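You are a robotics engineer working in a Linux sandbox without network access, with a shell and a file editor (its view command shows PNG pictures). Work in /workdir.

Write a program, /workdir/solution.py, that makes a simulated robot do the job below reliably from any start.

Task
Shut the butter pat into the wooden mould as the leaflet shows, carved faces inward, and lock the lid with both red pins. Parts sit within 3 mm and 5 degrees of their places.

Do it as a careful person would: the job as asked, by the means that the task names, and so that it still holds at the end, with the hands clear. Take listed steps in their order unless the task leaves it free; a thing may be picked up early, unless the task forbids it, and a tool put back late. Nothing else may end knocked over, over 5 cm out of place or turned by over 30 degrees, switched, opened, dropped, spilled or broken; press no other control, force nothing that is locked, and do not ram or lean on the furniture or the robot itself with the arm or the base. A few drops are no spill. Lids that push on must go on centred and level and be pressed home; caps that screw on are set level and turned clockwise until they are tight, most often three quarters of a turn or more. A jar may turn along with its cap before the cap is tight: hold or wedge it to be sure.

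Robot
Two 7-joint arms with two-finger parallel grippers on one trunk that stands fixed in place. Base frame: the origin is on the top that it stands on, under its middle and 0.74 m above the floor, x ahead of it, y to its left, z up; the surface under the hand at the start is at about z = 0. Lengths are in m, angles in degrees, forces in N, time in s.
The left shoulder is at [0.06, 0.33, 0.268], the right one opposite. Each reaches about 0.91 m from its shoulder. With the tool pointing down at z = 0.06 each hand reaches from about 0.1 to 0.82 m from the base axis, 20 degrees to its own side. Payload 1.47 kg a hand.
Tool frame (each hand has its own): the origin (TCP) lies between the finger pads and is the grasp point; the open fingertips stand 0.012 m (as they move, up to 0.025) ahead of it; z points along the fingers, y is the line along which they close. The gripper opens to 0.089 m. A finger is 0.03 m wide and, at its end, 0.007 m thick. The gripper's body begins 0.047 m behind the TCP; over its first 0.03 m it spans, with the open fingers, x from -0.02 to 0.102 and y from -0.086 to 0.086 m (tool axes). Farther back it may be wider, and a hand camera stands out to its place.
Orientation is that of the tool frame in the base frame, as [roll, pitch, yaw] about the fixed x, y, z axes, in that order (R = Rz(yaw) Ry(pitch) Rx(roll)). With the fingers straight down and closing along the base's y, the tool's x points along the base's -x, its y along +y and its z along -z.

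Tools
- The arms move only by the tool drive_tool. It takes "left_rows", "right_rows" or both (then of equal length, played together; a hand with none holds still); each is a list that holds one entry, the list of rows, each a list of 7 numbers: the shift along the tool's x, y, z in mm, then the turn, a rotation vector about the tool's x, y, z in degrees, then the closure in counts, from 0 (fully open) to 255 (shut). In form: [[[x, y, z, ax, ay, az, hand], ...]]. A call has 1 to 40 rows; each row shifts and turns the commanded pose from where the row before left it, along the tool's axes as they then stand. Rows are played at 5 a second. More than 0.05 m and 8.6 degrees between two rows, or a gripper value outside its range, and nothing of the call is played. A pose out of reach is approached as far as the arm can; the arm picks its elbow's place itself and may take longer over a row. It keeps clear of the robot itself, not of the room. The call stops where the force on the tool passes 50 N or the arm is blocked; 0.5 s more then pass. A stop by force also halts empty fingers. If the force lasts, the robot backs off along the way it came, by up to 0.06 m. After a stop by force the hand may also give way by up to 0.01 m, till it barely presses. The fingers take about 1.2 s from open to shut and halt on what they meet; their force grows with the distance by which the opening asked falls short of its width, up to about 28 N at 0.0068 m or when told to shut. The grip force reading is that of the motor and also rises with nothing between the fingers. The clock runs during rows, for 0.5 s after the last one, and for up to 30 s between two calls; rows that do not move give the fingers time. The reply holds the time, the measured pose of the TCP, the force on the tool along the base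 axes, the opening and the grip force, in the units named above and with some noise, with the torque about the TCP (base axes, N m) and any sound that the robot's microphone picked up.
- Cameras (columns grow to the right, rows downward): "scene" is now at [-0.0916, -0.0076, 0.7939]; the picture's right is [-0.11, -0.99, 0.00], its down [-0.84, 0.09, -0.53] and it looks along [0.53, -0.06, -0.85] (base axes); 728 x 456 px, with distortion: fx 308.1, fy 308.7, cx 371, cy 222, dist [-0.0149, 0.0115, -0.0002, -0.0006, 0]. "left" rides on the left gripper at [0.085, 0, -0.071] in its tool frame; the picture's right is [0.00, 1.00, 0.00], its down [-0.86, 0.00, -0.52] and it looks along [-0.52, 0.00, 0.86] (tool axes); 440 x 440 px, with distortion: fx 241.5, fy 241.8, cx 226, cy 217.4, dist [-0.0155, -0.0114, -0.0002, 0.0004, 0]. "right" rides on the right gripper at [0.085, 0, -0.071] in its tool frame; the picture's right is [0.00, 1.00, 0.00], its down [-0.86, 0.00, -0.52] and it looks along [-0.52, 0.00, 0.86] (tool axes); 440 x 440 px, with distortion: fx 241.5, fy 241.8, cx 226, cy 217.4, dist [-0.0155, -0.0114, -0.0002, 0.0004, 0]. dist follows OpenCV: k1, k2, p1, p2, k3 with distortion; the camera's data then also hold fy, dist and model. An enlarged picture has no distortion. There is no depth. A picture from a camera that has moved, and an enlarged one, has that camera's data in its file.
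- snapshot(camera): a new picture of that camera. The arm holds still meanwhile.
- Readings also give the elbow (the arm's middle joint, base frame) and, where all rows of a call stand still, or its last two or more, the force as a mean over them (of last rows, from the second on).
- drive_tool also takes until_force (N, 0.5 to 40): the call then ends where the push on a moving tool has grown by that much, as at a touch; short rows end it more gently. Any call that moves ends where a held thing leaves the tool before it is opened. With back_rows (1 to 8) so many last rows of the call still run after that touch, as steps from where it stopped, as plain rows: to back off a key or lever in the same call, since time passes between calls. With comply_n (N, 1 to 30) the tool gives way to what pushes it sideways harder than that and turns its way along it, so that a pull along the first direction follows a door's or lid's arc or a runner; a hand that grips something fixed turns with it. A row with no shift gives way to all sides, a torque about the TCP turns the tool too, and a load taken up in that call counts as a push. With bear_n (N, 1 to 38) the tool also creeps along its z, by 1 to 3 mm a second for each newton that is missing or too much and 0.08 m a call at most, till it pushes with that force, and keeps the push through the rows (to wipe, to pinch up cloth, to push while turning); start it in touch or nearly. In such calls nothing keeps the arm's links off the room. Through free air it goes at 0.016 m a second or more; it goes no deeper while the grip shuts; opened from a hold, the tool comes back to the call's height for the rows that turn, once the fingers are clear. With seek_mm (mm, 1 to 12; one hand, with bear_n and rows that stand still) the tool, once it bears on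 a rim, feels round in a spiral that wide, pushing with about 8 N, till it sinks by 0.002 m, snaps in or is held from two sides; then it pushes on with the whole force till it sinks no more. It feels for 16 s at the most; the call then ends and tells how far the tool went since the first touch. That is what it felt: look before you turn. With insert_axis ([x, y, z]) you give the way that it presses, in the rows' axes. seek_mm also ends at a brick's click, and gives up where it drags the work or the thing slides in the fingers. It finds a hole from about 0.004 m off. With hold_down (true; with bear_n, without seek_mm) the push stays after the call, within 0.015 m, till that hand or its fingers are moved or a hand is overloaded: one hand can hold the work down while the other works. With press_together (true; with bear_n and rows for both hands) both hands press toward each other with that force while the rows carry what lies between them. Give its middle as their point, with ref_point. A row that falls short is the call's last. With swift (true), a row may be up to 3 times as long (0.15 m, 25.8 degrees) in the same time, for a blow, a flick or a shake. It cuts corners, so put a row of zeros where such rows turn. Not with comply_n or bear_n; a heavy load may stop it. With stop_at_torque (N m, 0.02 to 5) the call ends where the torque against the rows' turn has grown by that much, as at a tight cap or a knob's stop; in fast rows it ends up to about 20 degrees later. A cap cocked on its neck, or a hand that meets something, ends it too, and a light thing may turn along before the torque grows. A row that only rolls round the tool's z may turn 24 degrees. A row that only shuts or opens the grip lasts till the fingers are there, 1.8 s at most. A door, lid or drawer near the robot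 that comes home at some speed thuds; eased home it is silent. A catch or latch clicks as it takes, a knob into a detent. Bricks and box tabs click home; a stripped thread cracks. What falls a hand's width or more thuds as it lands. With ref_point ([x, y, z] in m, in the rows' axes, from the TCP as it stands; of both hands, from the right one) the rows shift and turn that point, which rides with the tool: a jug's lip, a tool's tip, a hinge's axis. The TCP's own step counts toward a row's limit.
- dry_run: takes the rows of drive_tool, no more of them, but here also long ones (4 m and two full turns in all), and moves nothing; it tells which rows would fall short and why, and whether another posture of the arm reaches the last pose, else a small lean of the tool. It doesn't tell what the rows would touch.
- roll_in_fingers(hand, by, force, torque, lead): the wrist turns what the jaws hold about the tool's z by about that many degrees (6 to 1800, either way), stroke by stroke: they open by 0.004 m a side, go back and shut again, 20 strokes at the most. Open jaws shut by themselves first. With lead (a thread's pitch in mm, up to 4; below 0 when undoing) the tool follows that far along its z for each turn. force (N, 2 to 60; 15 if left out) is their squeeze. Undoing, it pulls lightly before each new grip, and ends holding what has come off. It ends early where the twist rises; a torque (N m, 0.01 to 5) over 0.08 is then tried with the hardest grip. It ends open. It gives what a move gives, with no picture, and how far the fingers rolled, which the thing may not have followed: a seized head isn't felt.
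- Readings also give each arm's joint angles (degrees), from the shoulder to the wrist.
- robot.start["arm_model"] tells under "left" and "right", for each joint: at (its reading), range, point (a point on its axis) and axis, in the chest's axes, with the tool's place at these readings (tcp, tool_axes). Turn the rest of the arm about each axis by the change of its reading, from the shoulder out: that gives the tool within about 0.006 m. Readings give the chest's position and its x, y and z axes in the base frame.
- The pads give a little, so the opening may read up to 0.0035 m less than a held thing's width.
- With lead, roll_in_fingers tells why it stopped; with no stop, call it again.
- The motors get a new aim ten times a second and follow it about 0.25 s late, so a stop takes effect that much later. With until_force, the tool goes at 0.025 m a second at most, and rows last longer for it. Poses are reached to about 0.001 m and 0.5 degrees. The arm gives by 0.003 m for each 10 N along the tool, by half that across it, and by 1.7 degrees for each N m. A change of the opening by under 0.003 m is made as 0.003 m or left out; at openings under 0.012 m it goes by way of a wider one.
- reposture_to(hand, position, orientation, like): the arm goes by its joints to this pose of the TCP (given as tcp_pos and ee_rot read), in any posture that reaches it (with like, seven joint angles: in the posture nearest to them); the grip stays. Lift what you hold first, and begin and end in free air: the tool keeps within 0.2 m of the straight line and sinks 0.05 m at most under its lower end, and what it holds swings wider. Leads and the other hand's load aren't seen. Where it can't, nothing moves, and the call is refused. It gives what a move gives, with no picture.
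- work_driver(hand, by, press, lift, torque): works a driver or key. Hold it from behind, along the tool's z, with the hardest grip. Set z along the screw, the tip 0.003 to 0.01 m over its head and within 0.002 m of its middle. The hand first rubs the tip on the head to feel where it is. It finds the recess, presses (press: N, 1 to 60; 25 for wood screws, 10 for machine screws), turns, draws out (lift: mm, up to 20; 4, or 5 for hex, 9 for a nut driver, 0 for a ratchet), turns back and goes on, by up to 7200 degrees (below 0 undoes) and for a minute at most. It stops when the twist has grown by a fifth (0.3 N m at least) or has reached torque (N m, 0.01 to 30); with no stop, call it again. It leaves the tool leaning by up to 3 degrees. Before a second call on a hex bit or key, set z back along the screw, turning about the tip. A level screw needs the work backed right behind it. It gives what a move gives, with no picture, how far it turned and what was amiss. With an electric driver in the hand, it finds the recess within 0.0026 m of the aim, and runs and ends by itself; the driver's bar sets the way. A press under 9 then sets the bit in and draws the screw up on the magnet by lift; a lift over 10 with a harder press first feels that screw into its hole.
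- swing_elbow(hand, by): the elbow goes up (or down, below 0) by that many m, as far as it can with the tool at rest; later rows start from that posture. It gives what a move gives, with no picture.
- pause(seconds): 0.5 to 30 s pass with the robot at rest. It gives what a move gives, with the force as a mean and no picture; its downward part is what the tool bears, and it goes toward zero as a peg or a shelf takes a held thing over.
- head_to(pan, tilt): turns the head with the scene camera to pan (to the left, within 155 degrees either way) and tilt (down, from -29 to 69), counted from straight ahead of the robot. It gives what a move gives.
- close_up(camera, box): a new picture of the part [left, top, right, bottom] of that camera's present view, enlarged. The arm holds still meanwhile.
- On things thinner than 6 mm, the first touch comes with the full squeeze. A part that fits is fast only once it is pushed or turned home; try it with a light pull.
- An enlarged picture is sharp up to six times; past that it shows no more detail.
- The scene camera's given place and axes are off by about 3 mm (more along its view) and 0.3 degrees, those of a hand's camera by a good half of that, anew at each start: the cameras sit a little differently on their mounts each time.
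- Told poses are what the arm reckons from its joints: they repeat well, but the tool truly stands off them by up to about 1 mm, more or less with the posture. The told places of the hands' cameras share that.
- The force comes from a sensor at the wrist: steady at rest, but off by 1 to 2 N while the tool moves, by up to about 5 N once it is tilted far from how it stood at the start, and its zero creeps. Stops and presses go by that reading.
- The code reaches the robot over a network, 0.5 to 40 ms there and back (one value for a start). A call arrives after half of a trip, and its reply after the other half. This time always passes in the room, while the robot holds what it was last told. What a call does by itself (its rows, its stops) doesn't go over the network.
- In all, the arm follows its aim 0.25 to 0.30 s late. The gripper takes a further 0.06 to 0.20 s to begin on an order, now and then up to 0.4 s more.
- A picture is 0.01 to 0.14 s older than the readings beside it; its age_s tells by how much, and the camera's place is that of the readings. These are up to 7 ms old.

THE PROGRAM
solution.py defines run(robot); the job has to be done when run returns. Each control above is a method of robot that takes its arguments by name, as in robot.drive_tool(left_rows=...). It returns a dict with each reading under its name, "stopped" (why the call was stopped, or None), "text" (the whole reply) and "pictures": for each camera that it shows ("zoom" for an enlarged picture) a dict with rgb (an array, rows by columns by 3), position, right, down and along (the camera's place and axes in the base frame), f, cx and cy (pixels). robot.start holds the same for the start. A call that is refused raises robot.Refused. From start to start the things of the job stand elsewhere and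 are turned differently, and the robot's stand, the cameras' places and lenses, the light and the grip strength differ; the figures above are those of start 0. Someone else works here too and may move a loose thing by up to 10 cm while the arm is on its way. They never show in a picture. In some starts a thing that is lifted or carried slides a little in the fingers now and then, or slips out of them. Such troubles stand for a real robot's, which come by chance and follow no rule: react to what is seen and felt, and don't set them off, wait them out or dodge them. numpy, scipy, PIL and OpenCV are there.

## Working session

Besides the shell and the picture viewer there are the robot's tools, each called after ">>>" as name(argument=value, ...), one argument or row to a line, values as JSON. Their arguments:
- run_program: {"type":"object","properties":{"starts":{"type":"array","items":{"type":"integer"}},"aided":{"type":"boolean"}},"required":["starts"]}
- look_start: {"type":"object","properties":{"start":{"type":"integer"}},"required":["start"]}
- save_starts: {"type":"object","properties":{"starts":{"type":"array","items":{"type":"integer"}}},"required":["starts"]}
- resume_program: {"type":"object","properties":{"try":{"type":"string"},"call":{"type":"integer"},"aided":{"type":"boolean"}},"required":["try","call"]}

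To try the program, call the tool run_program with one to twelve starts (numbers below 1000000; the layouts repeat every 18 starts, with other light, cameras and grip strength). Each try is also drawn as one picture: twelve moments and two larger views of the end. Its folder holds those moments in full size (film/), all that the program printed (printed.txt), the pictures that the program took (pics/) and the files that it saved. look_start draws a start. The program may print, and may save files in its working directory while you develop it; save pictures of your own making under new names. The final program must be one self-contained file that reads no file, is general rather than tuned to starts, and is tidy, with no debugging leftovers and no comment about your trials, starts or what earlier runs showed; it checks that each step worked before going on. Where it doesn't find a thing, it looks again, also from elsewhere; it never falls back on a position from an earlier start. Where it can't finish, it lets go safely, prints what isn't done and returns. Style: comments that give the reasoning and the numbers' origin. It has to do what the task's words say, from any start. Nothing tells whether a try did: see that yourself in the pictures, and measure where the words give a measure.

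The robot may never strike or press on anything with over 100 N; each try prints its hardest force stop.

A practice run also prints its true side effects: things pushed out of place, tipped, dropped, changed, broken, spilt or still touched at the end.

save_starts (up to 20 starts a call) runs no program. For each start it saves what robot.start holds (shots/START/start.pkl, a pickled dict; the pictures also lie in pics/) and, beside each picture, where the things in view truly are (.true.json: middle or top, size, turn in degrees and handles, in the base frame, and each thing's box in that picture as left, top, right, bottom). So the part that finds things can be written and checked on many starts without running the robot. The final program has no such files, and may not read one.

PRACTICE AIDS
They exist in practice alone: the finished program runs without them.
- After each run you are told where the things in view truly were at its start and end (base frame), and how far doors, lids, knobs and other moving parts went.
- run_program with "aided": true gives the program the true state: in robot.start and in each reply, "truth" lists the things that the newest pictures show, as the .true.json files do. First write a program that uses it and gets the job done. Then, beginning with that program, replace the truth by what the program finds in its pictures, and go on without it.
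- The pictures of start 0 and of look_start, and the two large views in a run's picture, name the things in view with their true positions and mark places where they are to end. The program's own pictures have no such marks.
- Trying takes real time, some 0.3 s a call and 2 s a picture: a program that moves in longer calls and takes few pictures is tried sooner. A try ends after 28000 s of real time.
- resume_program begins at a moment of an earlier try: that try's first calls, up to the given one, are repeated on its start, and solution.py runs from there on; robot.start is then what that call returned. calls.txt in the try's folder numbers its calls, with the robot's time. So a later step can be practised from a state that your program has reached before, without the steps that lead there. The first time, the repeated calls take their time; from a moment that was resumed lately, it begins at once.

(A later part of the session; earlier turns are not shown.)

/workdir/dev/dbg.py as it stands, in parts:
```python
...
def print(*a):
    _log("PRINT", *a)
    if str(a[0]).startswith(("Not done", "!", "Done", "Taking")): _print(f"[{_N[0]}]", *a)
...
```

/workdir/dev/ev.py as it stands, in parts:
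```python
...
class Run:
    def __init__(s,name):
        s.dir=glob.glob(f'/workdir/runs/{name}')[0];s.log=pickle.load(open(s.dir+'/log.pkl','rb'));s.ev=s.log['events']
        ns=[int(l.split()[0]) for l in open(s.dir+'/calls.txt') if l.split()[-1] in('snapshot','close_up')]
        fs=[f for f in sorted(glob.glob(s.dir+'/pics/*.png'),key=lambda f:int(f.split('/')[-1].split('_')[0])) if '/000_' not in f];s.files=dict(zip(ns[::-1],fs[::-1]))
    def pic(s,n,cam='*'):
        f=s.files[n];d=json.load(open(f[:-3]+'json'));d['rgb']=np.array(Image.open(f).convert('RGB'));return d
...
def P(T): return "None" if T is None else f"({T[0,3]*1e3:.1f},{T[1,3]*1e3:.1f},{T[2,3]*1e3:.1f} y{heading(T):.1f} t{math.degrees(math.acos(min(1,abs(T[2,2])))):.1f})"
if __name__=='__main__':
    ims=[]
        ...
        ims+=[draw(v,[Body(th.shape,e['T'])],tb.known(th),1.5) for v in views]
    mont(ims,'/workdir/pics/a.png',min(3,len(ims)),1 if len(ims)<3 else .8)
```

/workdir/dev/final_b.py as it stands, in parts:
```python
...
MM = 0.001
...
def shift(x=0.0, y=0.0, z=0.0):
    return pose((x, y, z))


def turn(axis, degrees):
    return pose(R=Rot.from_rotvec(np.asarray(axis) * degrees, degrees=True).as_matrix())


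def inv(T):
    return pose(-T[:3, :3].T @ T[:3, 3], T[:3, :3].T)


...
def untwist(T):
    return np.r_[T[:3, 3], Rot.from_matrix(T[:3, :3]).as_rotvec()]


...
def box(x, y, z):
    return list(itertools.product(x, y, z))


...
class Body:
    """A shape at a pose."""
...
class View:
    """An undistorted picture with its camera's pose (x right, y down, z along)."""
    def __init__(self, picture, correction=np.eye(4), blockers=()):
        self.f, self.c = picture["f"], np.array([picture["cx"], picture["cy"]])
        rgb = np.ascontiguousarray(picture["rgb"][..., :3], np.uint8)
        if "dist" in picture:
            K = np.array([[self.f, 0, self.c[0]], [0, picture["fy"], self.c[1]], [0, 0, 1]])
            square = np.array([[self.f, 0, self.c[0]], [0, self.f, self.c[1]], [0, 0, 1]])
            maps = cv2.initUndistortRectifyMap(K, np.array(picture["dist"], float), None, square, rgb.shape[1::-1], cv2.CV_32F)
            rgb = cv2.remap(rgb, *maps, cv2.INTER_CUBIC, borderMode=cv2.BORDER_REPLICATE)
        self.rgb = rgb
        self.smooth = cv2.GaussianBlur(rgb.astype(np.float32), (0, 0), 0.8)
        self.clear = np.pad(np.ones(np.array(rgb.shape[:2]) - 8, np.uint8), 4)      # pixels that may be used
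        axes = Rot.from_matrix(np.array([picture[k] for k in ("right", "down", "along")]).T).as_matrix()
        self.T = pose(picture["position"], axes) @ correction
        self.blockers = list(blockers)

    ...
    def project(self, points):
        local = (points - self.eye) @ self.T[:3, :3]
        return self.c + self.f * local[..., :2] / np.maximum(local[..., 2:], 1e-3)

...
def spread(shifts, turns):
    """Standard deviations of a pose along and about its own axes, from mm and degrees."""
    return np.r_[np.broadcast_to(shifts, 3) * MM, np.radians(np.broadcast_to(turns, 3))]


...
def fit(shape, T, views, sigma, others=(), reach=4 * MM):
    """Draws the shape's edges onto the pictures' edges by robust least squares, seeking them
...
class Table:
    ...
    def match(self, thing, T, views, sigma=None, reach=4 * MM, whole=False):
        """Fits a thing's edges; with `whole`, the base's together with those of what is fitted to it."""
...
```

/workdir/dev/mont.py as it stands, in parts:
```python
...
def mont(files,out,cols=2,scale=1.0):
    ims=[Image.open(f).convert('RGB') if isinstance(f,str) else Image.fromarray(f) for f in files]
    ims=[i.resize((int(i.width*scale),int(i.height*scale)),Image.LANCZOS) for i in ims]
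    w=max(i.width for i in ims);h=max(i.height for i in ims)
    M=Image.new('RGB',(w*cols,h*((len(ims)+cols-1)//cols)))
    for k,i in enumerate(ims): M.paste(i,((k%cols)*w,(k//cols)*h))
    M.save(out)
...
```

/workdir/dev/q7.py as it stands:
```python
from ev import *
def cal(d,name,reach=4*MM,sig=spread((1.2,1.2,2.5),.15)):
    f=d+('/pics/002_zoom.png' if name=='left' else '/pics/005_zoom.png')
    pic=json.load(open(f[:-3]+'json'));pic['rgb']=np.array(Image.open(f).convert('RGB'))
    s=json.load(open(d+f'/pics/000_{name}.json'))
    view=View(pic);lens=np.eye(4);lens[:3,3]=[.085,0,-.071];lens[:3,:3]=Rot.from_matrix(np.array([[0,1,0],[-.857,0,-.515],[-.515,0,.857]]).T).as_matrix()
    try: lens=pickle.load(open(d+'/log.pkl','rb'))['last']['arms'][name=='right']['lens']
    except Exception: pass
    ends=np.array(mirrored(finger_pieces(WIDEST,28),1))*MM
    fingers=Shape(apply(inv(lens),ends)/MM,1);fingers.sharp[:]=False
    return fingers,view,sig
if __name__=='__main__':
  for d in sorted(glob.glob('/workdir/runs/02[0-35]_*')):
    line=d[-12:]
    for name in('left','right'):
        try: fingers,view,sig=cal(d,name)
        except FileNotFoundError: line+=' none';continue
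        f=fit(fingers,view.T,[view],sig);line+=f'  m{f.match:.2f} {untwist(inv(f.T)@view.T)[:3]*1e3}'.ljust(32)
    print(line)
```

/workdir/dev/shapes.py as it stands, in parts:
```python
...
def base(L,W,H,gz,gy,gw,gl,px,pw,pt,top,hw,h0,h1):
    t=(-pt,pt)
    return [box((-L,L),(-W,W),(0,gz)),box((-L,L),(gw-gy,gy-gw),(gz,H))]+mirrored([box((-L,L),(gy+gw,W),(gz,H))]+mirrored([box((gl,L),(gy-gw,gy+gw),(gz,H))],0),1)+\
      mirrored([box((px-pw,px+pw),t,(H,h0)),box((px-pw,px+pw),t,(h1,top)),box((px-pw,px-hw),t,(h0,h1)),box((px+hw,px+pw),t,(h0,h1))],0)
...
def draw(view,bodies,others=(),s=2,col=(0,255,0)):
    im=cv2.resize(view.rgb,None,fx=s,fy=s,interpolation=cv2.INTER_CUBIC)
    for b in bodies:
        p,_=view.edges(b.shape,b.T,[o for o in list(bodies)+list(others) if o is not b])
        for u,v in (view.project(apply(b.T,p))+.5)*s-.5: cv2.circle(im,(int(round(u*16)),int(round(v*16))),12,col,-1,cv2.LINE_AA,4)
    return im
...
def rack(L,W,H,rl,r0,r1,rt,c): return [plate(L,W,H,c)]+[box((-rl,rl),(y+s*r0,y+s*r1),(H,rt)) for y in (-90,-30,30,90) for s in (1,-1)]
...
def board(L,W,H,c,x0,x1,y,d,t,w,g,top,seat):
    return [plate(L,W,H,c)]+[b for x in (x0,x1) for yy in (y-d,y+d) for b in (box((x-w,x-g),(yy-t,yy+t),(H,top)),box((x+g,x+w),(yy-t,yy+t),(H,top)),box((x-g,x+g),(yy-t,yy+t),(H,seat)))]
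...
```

```bash
cd /workdir && awk '$2>930 && $2<1330 {printf "%s:%d:%s ", $1,$2,substr($4,1,5)}' runs/026_start124/calls.txt; echo; ls runs/026_start124/pics/*.png | wc -l; ls runs/026_start124/pics/*.png | sed 's|.*/||' | sort -n | awk -F_ '$1>690 && $1<900' | tr '\n' ' '
```

```text
588:932:repos 589:933:close 590:945:repos 591:948:repos 592:949:head_ 593:949:snaps 594:949:close 595:949:close 596:949:close 597:949:close 598:953:repos 599:956:repos 600:956:close 601:959:repos 602:962:repos 603:966:repos 604:968:repos 605:968:close 606:972:drive 607:976:repos 608:976:snaps 609:977:close 610:980:drive 611:980:snaps 612:981:close 613:984:drive 614:984:snaps 615:985:close 616:988:drive 617:989:drive 618:991:drive 619:992:pause 620:994:drive 621:997:drive 622:997:snaps 623:1002:repos 624:1004:repos 625:1004:close 626:1004:close 627:1005:drive 628:1007:drive 629:1007:close 630:1008:close 631:1008:close 632:1009:drive 633:1009:drive 634:1010:drive 635:1011:drive 636:1012:drive 637:1013:drive 638:1014:drive 639:1014:close 640:1014:close 641:1014:close 642:1016:drive 643:1017:drive 644:1019:drive 645:1020:drive 646:1021:close 647:1021:close 648:1021:close 649:1022:drive 650:1023:drive 651:1024:drive 652:1025:drive 653:1025:close 654:1025:close 655:1025:close 656:1027:drive 657:1029:drive 658:1029:close 659:1029:close 660:1029:close 661:1033:repos 662:1036:repos 663:1037:repos 664:1039:repos 665:1039:snaps 666:1052:drive 667:1054:repos 668:1054:snaps 669:1056:drive 670:1058:drive 671:1061:repos 672:1063:repos 673:1064:head_ 674:1064:snaps 675:1064:close 676:1064:close 677:1064:close 678:1064:close 679:1071:head_ 680:1071:snaps 681:1071:close 682:1071:close 683:1071:close 684:1071:close 685:1075:repos 686:1077:repos 687:1077:close 688:1080:repos 689:1083:repos 690:1086:repos 691:1089:repos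 692:1089:close 693:1100:repos 694:1100:snaps 695:1104:repos 696:1106:repos 697:1109:repos 698:1112:repos 699:1112:close 700:1115:repos 701:1117:repos 702:1121:repos 703:1123:repos 704:1125:repos 705:1125:close 706:1146:repos 707:1148:repos 708:1151:repos 709:1154:repos 710:1154:snaps 711:1155:close 712:1158:drive 713:1159:drive 714:1164:repos 715:1164:close 716:1167:repos 717:1170:repos 718:1172:repos 719:1174:repos 720:1176:repos 721:1179:repos 722:1179:close 723:1206:drive 724:1207:repos 725:1207:snaps 726:1209:close 727:1212:drive 728:1213:drive 729:1215:repos 730:1215:close 731:1217:repos 732:1220:repos 733:1221:repos 734:1224:repos 735:1226:repos 736:1227:close 737:1246:repos 738:1248:repos 739:1249:head_ 740:1249:snaps 741:1249:close 742:1249:close 743:1249:close 744:1249:close 745:1253:repos 746:1255:repos 747:1255:close 748:1259:repos 749:1261:repos 750:1264:repos 751:1266:repos 752:1266:close 753:1273:repos 754:1276:repos 755:1279:repos 756:1282:repos 757:1282:snaps 758:1284:close 759:1288:drive 760:1289:drive 761:1294:drive 762:1297:repos 763:1297:close 764:1300:repos 765:1302:repos 766:1305:repos 767:1307:repos 768:1307:close 
473
691_zoom.png 692_zoom.png 697_zoom.png 698_zoom.png 699_zoom.png 702_zoom.png 703_zoom.png 704_zoom.png 709_left.png 712_left.png 719_scene.png 720_zoom.png 721_zoom.png 722_zoom.png 723_zoom.png 725_scene.png 726_zoom.png 727_zoom.png 728_zoom.png 729_zoom.png 732_zoom.png 737_zoom.png 739_right.png 744_zoom.png 750_zoom.png 756_left.png 757_zoom.png 761_zoom.png 768_zoom.png 772_right.png 773_zoom.png 777_zoom.png 783_zoom.png 787_scene.png 788_zoom.png 789_zoom.png 790_zoom.png 791_zoom.png 794_zoom.png 799_zoom.png 804_left.png 805_zoom.png 810_zoom.png 815_zoom.png 821_scene.png 822_zoom.png 823_zoom.png 824_zoom.png 825_zoom.png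 828_zoom.png 833_zoom.png 835_right.png 836_zoom.png 840_zoom.png 846_zoom.png 851_scene.png 852_zoom.png 853_zoom.png 854_zoom.png 855_zoom.png 858_zoom.png 863_zoom.png 868_left.png 869_zoom.png 874_zoom.png 879_zoom.png 885_scene.png 886_zoom.png 887_zoom.png 888_zoom.png 889_zoom.png 892_zoom.png 897_zoom.png 
```

```bash
cd /workdir && cat > dev/r3.py <<'E'
from ev import *
class Plain(Run):
    def __init__(s,name):
        s.dir=glob.glob(f'/workdir/runs/{name}')[0]
        ns=[int(l.split()[0]) for l in open(s.dir+'/calls.txt') if l.split()[-1] in('snapshot','close_up')]
        fs=[f for f in sorted(glob.glob(s.dir+'/pics/*.png'),key=lambda f:int(f.split('/')[-1].split('_')[0])) if '/000_' not in f];s.files=dict(zip(ns[::-1],fs[::-1]))
if __name__=='__main__':
    R=Plain(sys.argv[1]);ims=[]
    for n in map(int,sys.argv[2:]):
        p=R.pic(n);im=cv2.resize(p['rgb'],(440,440));cv2.putText(im,str(n),(5,20),0,.7,(255,255,0),2);ims.append(im);print(n,np.array(p['position'])*1e3,np.array(p['along']),round(p['f']))
    mont(ims,'/workdir/pics/a.png',4,.9)
E
cd dev; python3 r3.py 026_start124 694 699 705 710 711 715 722 725 726 730 736 757
```

```text
694 [426.7 100.3 354.1] [ 0.09 -0.   -1.  ] 242
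699 [459.4 -15.4 292.9] [-0.37 -0.21 -0.91] 424
705 [ 393.  -267.2  292.3] [-0.21  0.37 -0.91] 424
710 [ 352.9 -116.4  139. ] [-0.84  0.14 -0.52] 242
711 [ 352.7 -116.5  138.9] [-0.84  0.14 -0.52] 966
715 [403.   -8.1 292.7] [-0.36 -0.21 -0.91] 424
722 [ 335.2 -259.4  292.5] [-0.21  0.37 -0.91] 424
725 [ 287.5 -104.7  213.5] [ 0.11 -0.02 -0.99] 242
726 [ 287.4 -105.   213.6] [ 0.1  -0.02 -0.99] 1038
730 [ 431.6 -196.5  292.3] [-0.36  0.21 -0.91] 424
736 [432.2 -13.8 292.7] [-0.36 -0.2  -0.91] 425
757 [202.4 -92.3 216.6] [ 0.07 -0.01 -1.  ] 242
```

View /workdir/pics/a.png

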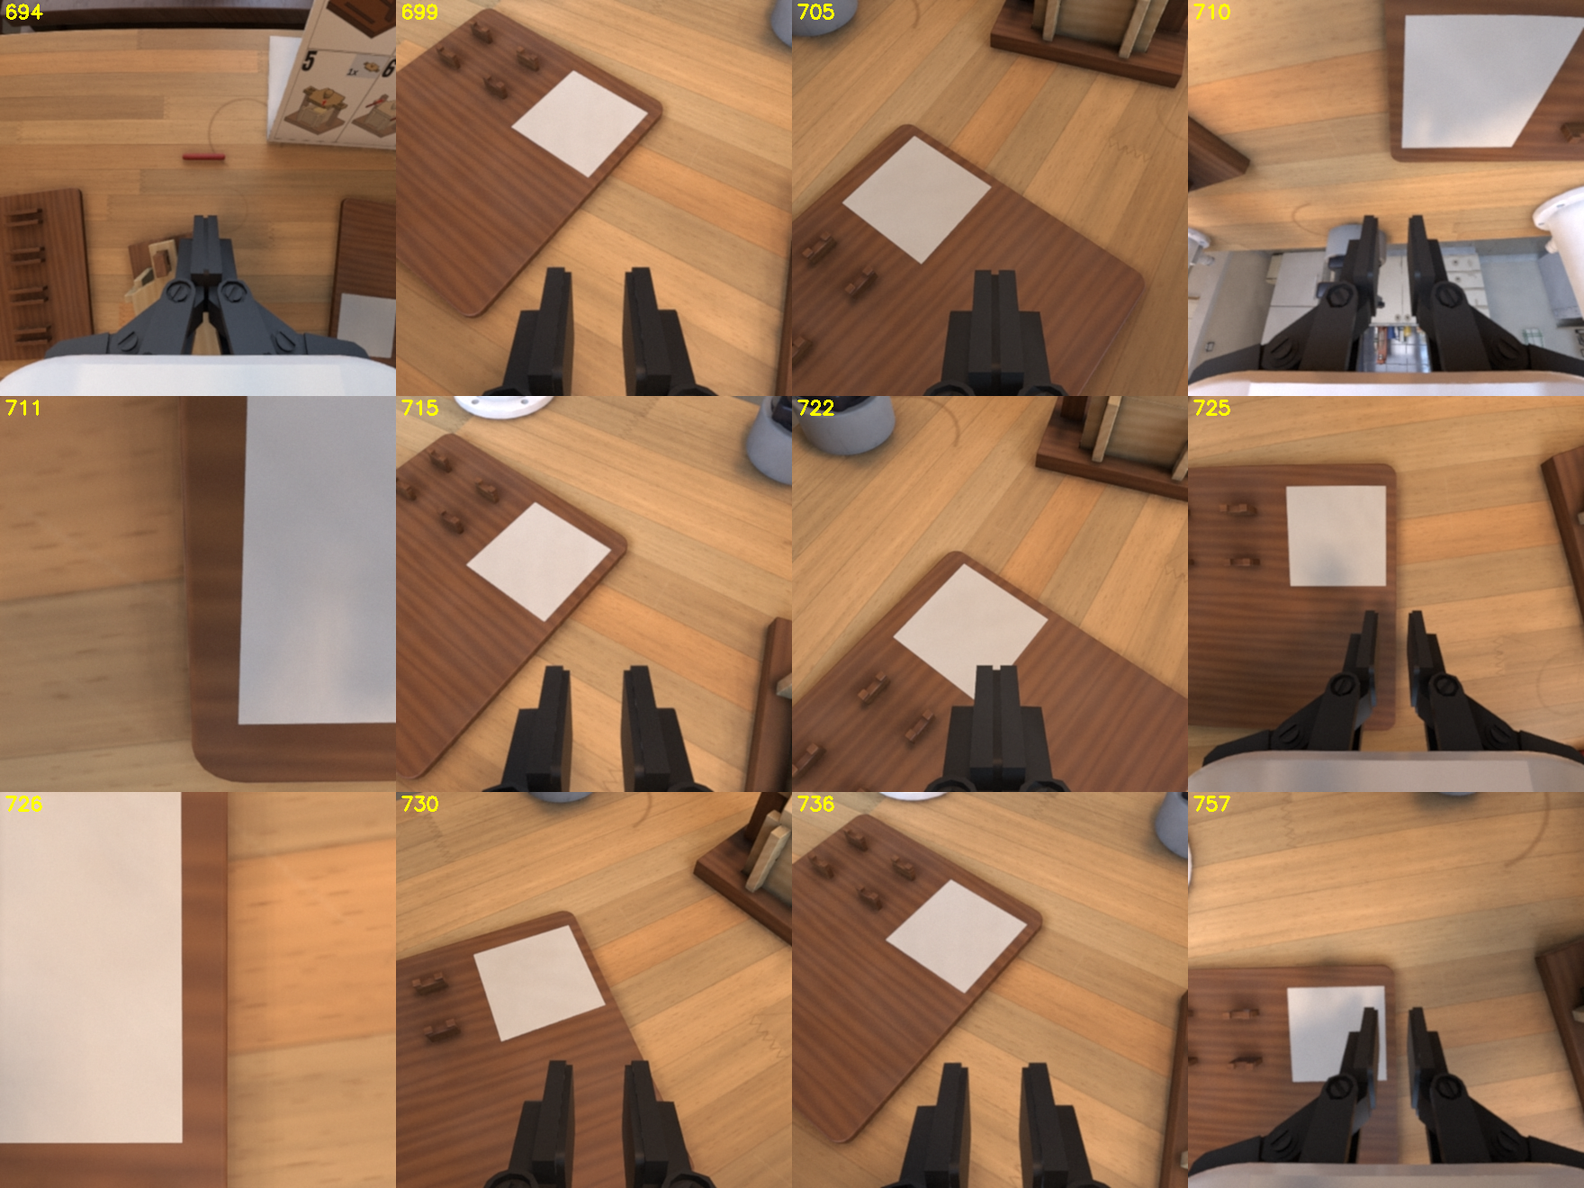

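```bash
cd /workdir && awk '$1>545 && $1<606 {printf "%s:%d:%s ", $1,$2,substr($4,1,5)}' runs/026_start124/calls.txt; echo; cd dev; python3 r3.py 026_start124 $(awk '$1>570 && $1<592 && ($4=="close_up"||$4=="snapshot") {print $1}' ../runs/026_start124/calls.txt | tail -3) 665 668 687 692 694
```

```text
546:856:close 547:857:drive 548:857:snaps 549:858:close 550:859:drive 551:860:drive 552:862:drive 553:864:drive 554:869:drive 555:869:snaps 556:874:repos 557:877:repos 558:878:repos 559:880:repos 560:880:close 561:880:close 562:882:drive 563:885:drive 564:885:close 565:886:close 566:886:close 567:888:drive 568:889:drive 569:891:drive 570:893:drive 571:895:repos 572:897:repos 573:899:repos 574:901:repos 575:903:drive 576:908:drive 577:910:drive 578:911:pause 579:912:drive 580:914:drive 581:916:drive 582:920:drive 583:922:repos 584:922:close 585:924:repos 586:926:repos 587:929:repos 588:932:repos 589:933:close 590:945:repos 591:948:repos 592:949:head_ 593:949:snaps 594:949:close 595:949:close 596:949:close 597:949:close 598:953:repos 599:956:repos 600:956:close 601:959:repos 602:962:repos 603:966:repos 604:968:repos 605:968:close 
584 [428.4 -58.1 293.1] [ 0.21  0.36 -0.91] 426
589 [361.1 193.  292.5] [ 0.37 -0.22 -0.91] 425
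665 [561.4 145.6 266.5] [-0.06 -0.06 -1.  ] 242
668 [519.2  16.3 177.2] [-0.    0.52 -0.86] 242
687 [426.8 -58.6 292.6] [ 0.21  0.37 -0.91] 424
692 [361.2 193.9 292.4] [ 0.36 -0.22 -0.91] 424
694 [426.7 100.3 354.1] [ 0.09 -0.   -1.  ] 242
```

View /workdir/pics/a.png

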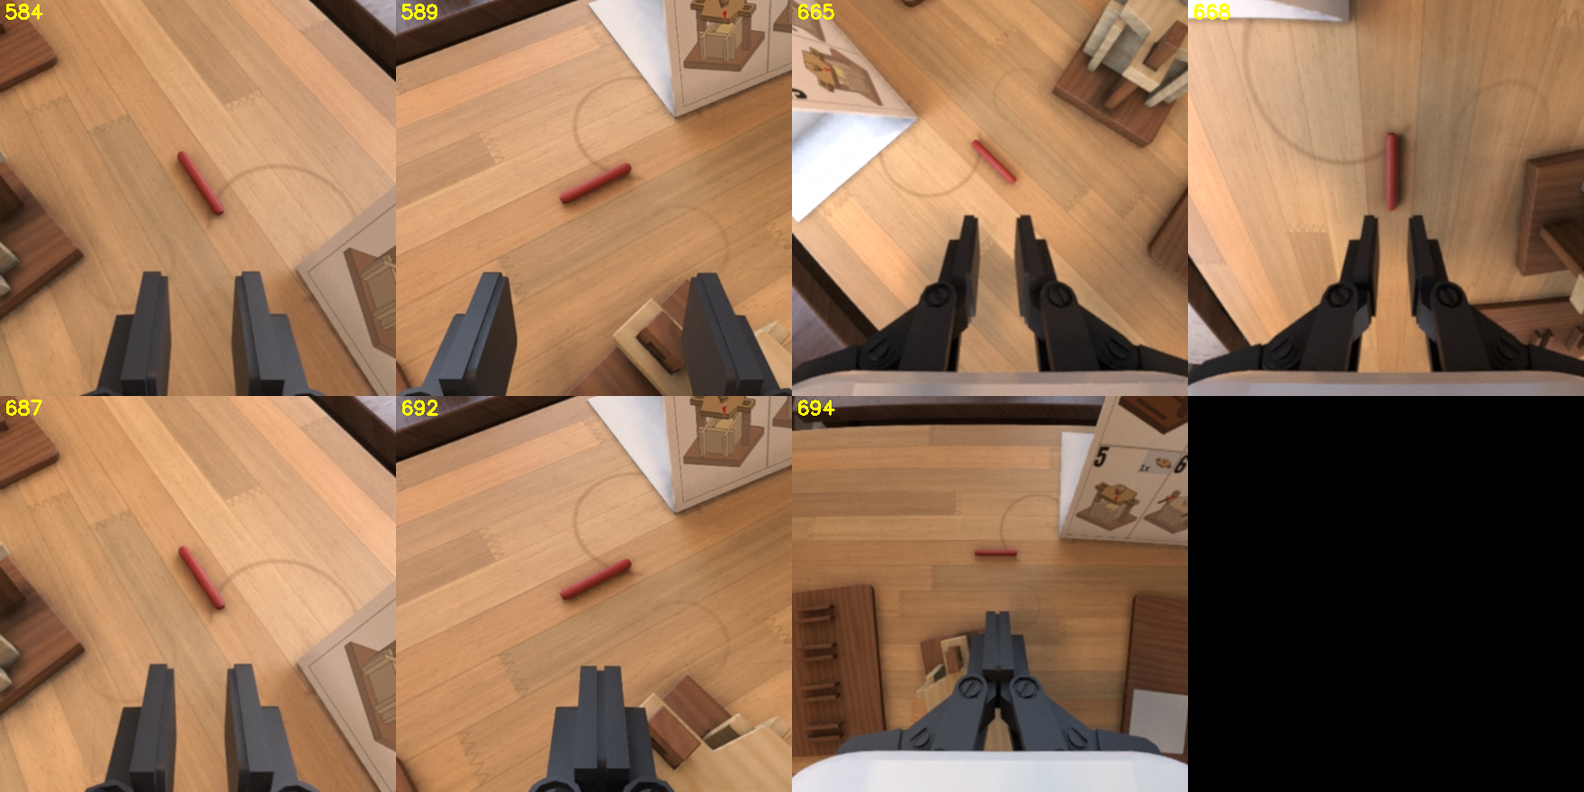

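```bash
cd /workdir/dev && cat > r4.py <<'E'
from r3 import *
from q7 import cal
R=Plain('026_start124');corr={}
for name in('left','right'):
    fingers,view,sig=cal(R.dir,name)
    fs=[fit(fingers,view.T@shift(*o),[view],sig,reach=2*MM) for o in np.array([(0,0,0)]+box((-2.5,0,2.5),(-2.5,0,2.5),(-3,3)))*MM]
    b=max(fs,key=lambda f:f.match);corr[name]=inv(b.T)@view.T
    print(name,b.match,untwist(corr[name])*[1e3,1e3,1e3,57,57,57],sorted([round(f.match,2) for f in fs]))
def table():
    tb=Table();th=tb.things
    tb.base.T=shift(.293,.131,0)@turn(Z,-168);tb.board.T=shift(.304,-.19,0)@turn(Z,-98+90);tb.rack.T=shift(.328,.374,0)@turn(Z,-83)
    return tb
tb=table();pin=tb.things[-1];T0=shift(.519,.101,.005)@turn(Z,90)
for n,name in((584,'right'),(589,'left'),(665,'right'),(668,'right'),(687,'right'),(692,'left'),(694,'left')):
    v=View(R.pic(n),corr[name]);pin.fallen=True
    f=tb.match(pin,T0,[v],spread((4,4,1),(1,1,4)),6*MM);print(n,name,'m%.2f q%.2f s%.2f'%(f.match,f.merit,f.seen),P(f.T))
vs=[View(R.pic(584),corr['right']),View(R.pic(589),corr['left'])]
f=tb.match(pin,tb.match(pin,T0,vs,spread(8,10),8*MM).T,vs,spread(4,5),3*MM);print(f.merit,P(f.T))
mont([draw(v,[Body(pin.shape,f.T)],[],3)[400:900,400:900] for v in vs],'/workdir/pics/a.png',2,1)
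E
python3 r4.py; grep -n '"pin"' parts.py; sed -n '/^def fingertip/,/^$/p' parts.py arm.py
```

```text
left 0.4307623933786808 [-0.88  2.35  4.25 -0.   -0.02  0.  ] [np.float64(0.18), np.float64(0.23), np.float64(0.24), np.float64(0.24), np.float64(0.25), np.float64(0.26), np.float64(0.27), np.float64(0.28), np.float64(0.29), np.float64(0.3), np.float64(0.31), np.float64(0.32), np.float64(0.32), np.float64(0.34), np.float64(0.35), np.float64(0.36), np.float64(0.38), np.float64(0.38), np.float64(0.43)]
right 0.6103685122131305 [-1.18  0.5   1.88 -0.02 -0.05 -0.18] [np.float64(0.22), np.float64(0.24), np.float64(0.25), np.float64(0.25), np.float64(0.28), np.float64(0.29), np.float64(0.3), np.float64(0.31), np.float64(0.31), np.float64(0.35), np.float64(0.37), np.float64(0.39), np.float64(0.4), np.float64(0.4), np.float64(0.53), np.float64(0.58), np.float64(0.59), np.float64(0.59), np.float64(0.61)]
584 right m0.88 q0.85 s1.00 (520.3,102.6,5.2 y90.2 t0.1)
589 left m0.65 q0.66 s1.00 (516.0,102.4,4.7 y93.4 t0.3)
665 right m0.91 q0.88 s1.00 (518.6,99.6,5.3 y90.3 t0.1)
668 right m0.58 q0.53 s1.00 (516.7,97.9,5.2 y89.7 t0.2)
687 right m0.90 q0.87 s1.00 (520.2,102.1,5.2 y90.2 t0.1)
692 left m0.55 q0.59 s1.00 (516.0,102.7,4.6 y93.1 t0.3)
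694 left m0.51 q0.49 s1.00 (517.8,102.2,4.9 y89.9 t0.0)
0.682798514574277 (517.5,101.3,4.5 y92.0 t4.6)
56:    "pin": Shape([np.array(round_piece([(3.5, -35), (5, -32), (5, 32), (3.5, 35)]))[:, [2, 0, 1]]], 1),
def fingertip(opening):
    """How far the fingertips stand ahead of the TCP: they swing on 55 mm links."""
    return math.sqrt((56 * MM) ** 2 - (opening / 2 - 9 * MM) ** 2) - 31.5 * MM
```

```bash
cd /workdir/dev && cat >> r4.py <<'E'
ims=[]
for n,name in((584,'right'),(589,'left'),(668,'right'),(694,'left')):
    v=View(R.pic(n),corr[name]);f=tb.match(pin,T0,[v],spread((4,4,1),(1,1,4)),6*MM);c=(v.project(f.T[None,:3,3])[0]*4).astype(int)
    ims.append(draw(v,[Body(pin.shape,f.T)],[],4)[c[1]-220:c[1]+220,c[0]-220:c[0]+220])
    for sg in (spread(6,3),):
        best=max((tb.match(pin,shift(0,0,z*MM)@f.T,[v],sg,6*MM) for z in (-8,-4,0,4,8)),key=lambda f:f.merit);print(n,best.merit,P(best.T))
for name in('left','right'):
    fingers,view,sig=cal(R.dir,name);ims.append(draw(view,[Body(fingers,view.T@inv(corr[name]))],[],2)[:, :][::1,::1])
ims=[cv2.resize(i,(600,600)) for i in ims]
mont(ims,'/workdir/pics/a.png',3,1)
E
python3 r4.py | tail -4
```

```text
584 0.8568663165023279 (520.8,103.4,3.7 y90.4 t0.8)
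589 0.6642848709773745 (515.3,102.6,5.6 y94.0 t1.4)
668 0.6317087568664742 (516.6,94.3,17.2 y89.3 t0.7)
694 0.6086065248847027 (520.0,101.2,-3.8 y89.9 t0.0)
```

View /workdir/pics/a.png

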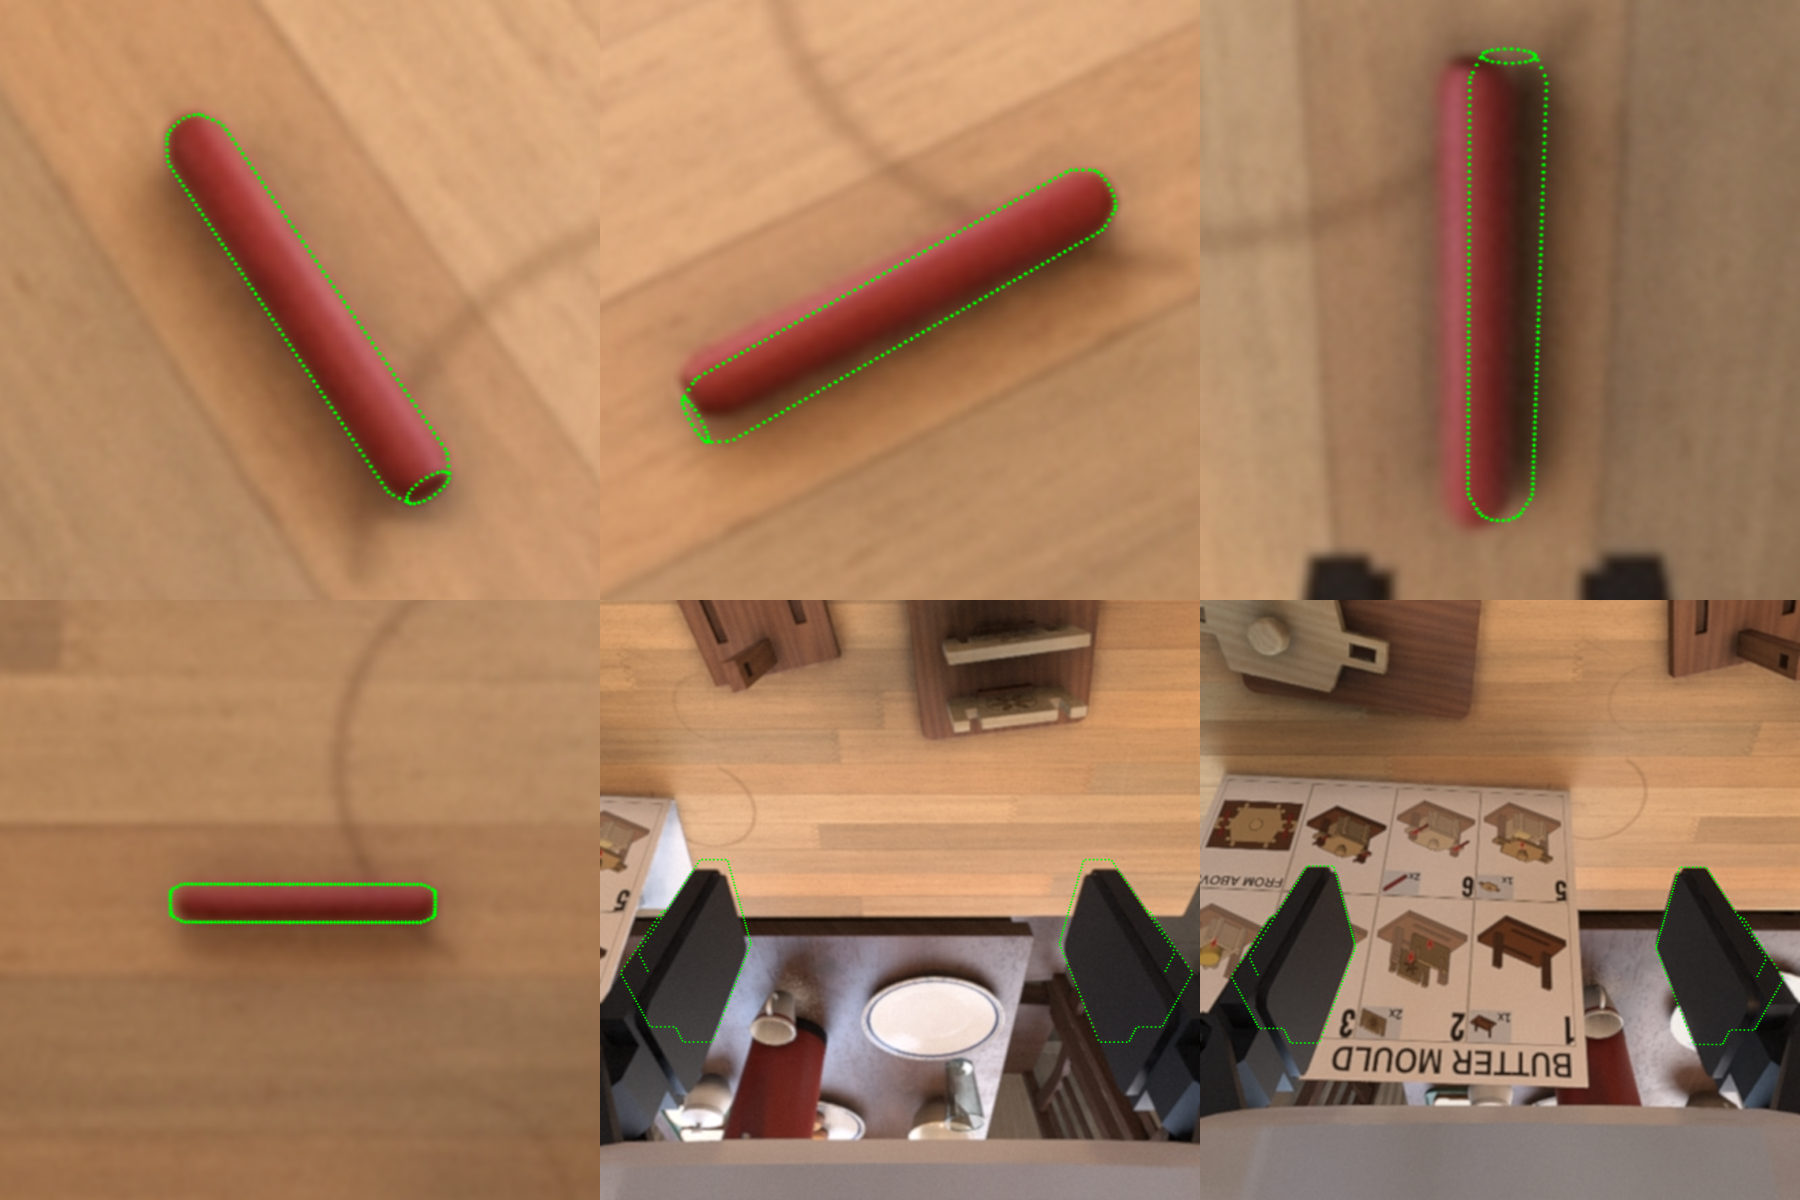

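```bash
cd /workdir/dev && sed -n '/^class View/,/^def spread/p' geo.py; cat > r5.py <<'E'
from q7 import *
for d in sorted(glob.glob('/workdir/runs/026_*')):
    line=d[-12:]
    for name in('left','right'):
        fingers,view,sig=cal(d,name)
        def best(offs,reach):
            return max((fit(fingers,view.T@shift(*o),[view],sig,reach=reach*MM) for o in np.array(offs)*MM),key=lambda f:f.match)
        a=best([(0,0,0)]+box((-2.5,0,2.5),(-2.5,0,2.5),(-3,3)),2);t0=time.time()
        b=best(box((-4,-2,0,2,4),(-4,-2,0,2,4),(-6,-2,2,6)),1.5)
        line+=f' | m{a.match:.2f} {untwist(inv(a.T)@view.T)[:3]*1e3} m{b.match:.2f} {untwist(inv(b.T)@view.T)[:3]*1e3}'.ljust(62)
    print(line,round(time.time()-t0,1))
E
python3 r5.py
```

```text
class View:
    """An undistorted picture with its camera's pose (x right, y down, z along)."""

    def __init__(self, picture, correction=np.eye(4), blockers=()):
        self.f, self.c = picture["f"], np.array([picture["cx"], picture["cy"]])
        rgb = np.ascontiguousarray(picture["rgb"][..., :3], np.uint8)
        if "dist" in picture:
            K = np.array([[self.f, 0, self.c[0]], [0, picture["fy"], self.c[1]], [0, 0, 1]])
            square = np.array([[self.f, 0, self.c[0]], [0, self.f, self.c[1]], [0, 0, 1]])
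            maps = cv2.initUndistortRectifyMap(K, np.array(picture["dist"], float), None, square, rgb.shape[1::-1], cv2.CV_32F)
            rgb = cv2.remap(rgb, *maps, cv2.INTER_CUBIC, borderMode=cv2.BORDER_REPLICATE)
        self.rgb = rgb
        self.smooth = cv2.GaussianBlur(rgb.astype(np.float32), (0, 0), 0.8)
        self.clear = np.pad(np.ones(np.array(rgb.shape[:2]) - 8, np.uint8), 4)      # pixels that may be used
        axes = Rot.from_matrix(np.array([picture[k] for k in ("right", "down", "along")]).T).as_matrix()
        self.T = pose(picture["position"], axes) @ correction
        self.blockers = list(blockers)

    @property
    def eye(self):
        return self.T[:3, 3]

    def project(self, points):
        local = (points - self.eye) @ self.T[:3, :3]
        return self.c + self.f * local[..., :2] / np.maximum(local[..., 2:], 1e-3)

    def scale(self, point):
        """Pixels for each metre at that point."""
        return self.f / max((point - self.eye) @ self.T[:3, 2], 0.02)

    def sample(self, image, uv):
        flat = uv.astype(np.float32).reshape(len(uv), -1, 2)
        values = cv2.remap(image, flat, None, cv2.INTER_LINEAR, borderMode=cv2.BORDER_REPLICATE)
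        return values.reshape(uv.shape[:-1] + image.shape[2:])

    def cover(self, balls):
        """Leaves out the pixels behind the robot's links."""
        for ball in balls[(balls[:, :3] - self.eye) @ self.T[:3, 2] > balls[:, 3] + 0.02]:
            across = np.linalg.svd((ball[:3] - self.eye)[None])[2][1:]
            rim = ball[:3] + ball[3] * np.array(round_piece([(1.08, 0)], 12))[:, :2] @ across
            cv2.fillConvexPoly(self.clear, self.project(rim).clip(-9999, 9999).astype(np.int32), 0)
        return self

    def shows(self, points, others=()):
        """Which points are in the picture and not behind, or just beside, something else."""
        if len(points) == 0:
            return np.zeros(0, bool)
        shown = self.sample(self.clear, self.project(points)) > 0
        lifted = points + 3 * MM * unit(self.eye - points)      # clear of what they rest on
        for bodies, margin in ((others, 0.7 * MM), (self.blockers, 1.5 * MM)):
            for body in bodies:
                shown[shown] = ~body.hides(self.eye, lifted[shown], margin)
        return shown

    def edges(self, shape, T, others=()):
        """The edge points of a shape at T that this view shows, and their directions, in the shape's frame."""
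        points, along = shape.edges_from(apply(inv(T), self.eye))
        shown = self.shows(apply(T, points), others)
        return points[shown], along[shown]

    def edge_offsets(self, points, along, reach):
        """For each edge point: the picture's normal to it, the offset (px) of the likeliest
        colour step within `reach` px along that normal, and the step's contrast."""
        uv = self.project(points)
        tangent = unit(self.project(points + 0.1 * MM * along) - uv)
        normal = tangent @ np.array([[0, 1], [-1, 0]])
        steps = np.arange(-math.ceil(2 * reach) - 2, math.ceil(2 * reach) + 3) / 2
        line = uv[:, None] + steps[:, None] * normal[:, None]
        profile = sum(self.sample(self.smooth, line + t * tangent[:, None]) for t in (-1.5, 0, 1.5)) / 3
        slope = np.linalg.norm(profile[:, 2:] - profile[:, :-2], axis=2)
        contrast = slope / (np.linalg.norm(profile[:, 1:-1], axis=2) + 60)
        before, here, after = slope[:, :-2], slope[:, 1:-1], slope[:, 2:]
        peak = (here >= before) & (here > after)
        merit = peak * np.minimum(contrast[:, 1:-1], 0.12) * np.exp(-0.5 * (steps[2:-2] / (0.6 * reach)) ** 2)
        pick = np.arange(len(uv)), merit.argmax(1)
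        bend = np.minimum(before[pick] - 2 * here[pick] + after[pick], -1e-6)
        offset = steps[2:-2][pick[1]] + 0.25 * np.clip((before[pick] - after[pick]) / bend, -1, 1)
        return normal, offset, contrast[:, 1:-1][pick] * peak[pick]

    def pixel_rates(self, points, normal):
        """How fast each point's image moves along its normal (px) as the point moves (m)."""
        local = (points - self.eye) @ self.T[:3, :3]
        sideways = normal * self.f / local[:, 2:]
        return np.c_[sideways, -(sideways * local[:, :2]).sum(1) / local[:, 2]] @ self.T[:3, :3].T


def spread(shifts, turns):
026_start122 | m0.67 [-0.13  0.31 -0.96] m0.68 [-0.13  0.41 -1.  ]         | m0.65 [2.04 1.99 1.8 ] m0.65 [1.97 2.25 1.5 ]               1.1
026_start123 | m0.61 [1.36 1.19 0.04] m0.60 [ 1.68  1.83 -0.72]            | m0.63 [ 1.04 -1.09  1.44] m0.63 [ 1.02 -1.2   1.5 ]         1.1
026_start124 | m0.43 [-0.88  2.35  4.25] m0.59 [-1.    1.15  6.53]         | m0.61 [-1.18  0.5   1.88] m0.61 [-1.13  0.51  1.88]         1.1
026_start125 | m0.66 [-0.21  1.12 -0.66] m0.65 [-0.22  1.15 -0.71]         | m0.70 [-0.99  0.63  0.93] m0.70 [-0.99  0.61  0.94]         1.2
026_start126 | m0.66 [-0.05  0.78  0.99] m0.67 [-0.07  0.74  1.05]         | m0.65 [-0.07 -1.72 -0.26] m0.66 [-0.06 -1.9  -0.21]         1.7
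026_start127 | m0.64 [-0.18  0.88  1.45] m0.64 [-0.19  0.87  1.45]         | m0.66 [ 0.62 -0.37  2.14] m0.66 [ 0.62 -0.37  2.15]         1.4
026_start128 | m0.62 [-2.19 -1.03  5.4 ] m0.62 [-2.16 -0.9   5.36]         | m0.64 [ 2.25  0.45 -0.06] m0.65 [ 2.21  0.56 -0.07]         1.2
026_start129 | m0.65 [ 2.2  -1.8   1.64] m0.67 [ 2.02 -1.26  0.72]         | m0.59 [-1.06  2.15  2.79] m0.59 [-1.01  2.13  2.78]         1.2
026_start130 | m0.70 [-1.8  -0.52 -0.3 ] m0.72 [-1.78 -0.53 -0.14]         | m0.68 [-0.99 -0.1   2.95] m0.68 [-0.82 -0.11  2.95]         1.2
026_start131 | m0.61 [ 0.08 -0.99  0.01] m0.63 [ 0.02 -0.84 -0.21]         | m0.71 [ 1.08 -0.31 -2.57] m0.72 [ 1.06 -0.19 -2.62]         1.3Traceback (most recent call last):
  File "/workdir/dev/r5.py", line 5, in <module>
    fingers,view,sig=cal(d,name)
                     ~~~^^^^^^^^
  File "/workdir/dev/q7.py", line 4, in cal
    pic=json.load(open(f[:-3]+'json'));pic['rgb']=np.array(Image.open(f).convert('RGB'))
                  ~~~~^^^^^^^^^^^^^^^
FileNotFoundError: [Errno 2] No such file or directory: '/workdir/runs/026_start132/pics/005_zoom.json'
```

```bash
cd /workdir/dev && cat > r6.py <<'E'
from r3 import *
ims=[]
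def mag(rgb):
    t=np.log(cv2.GaussianBlur(rgb.astype(np.float32),(0,0),.8)+15);return (t[...,0]+t[...,2])/2-t[...,1]
for name,ns in (('026_start124',(668,711,609,625,629,640,641,658,659,660)),):
    R=Plain(name)
    for n in ns:
        rgb=R.pic(n)['rgb'];m=mag(rgb);g=((m+.15)*400).clip(0,255).astype(np.uint8)
        ims+=[rgb,np.dstack([g]*3)]
mont(ims,'/workdir/pics/a.png',6,.7)
E
python3 r6.py
```

```text
(no output)
```

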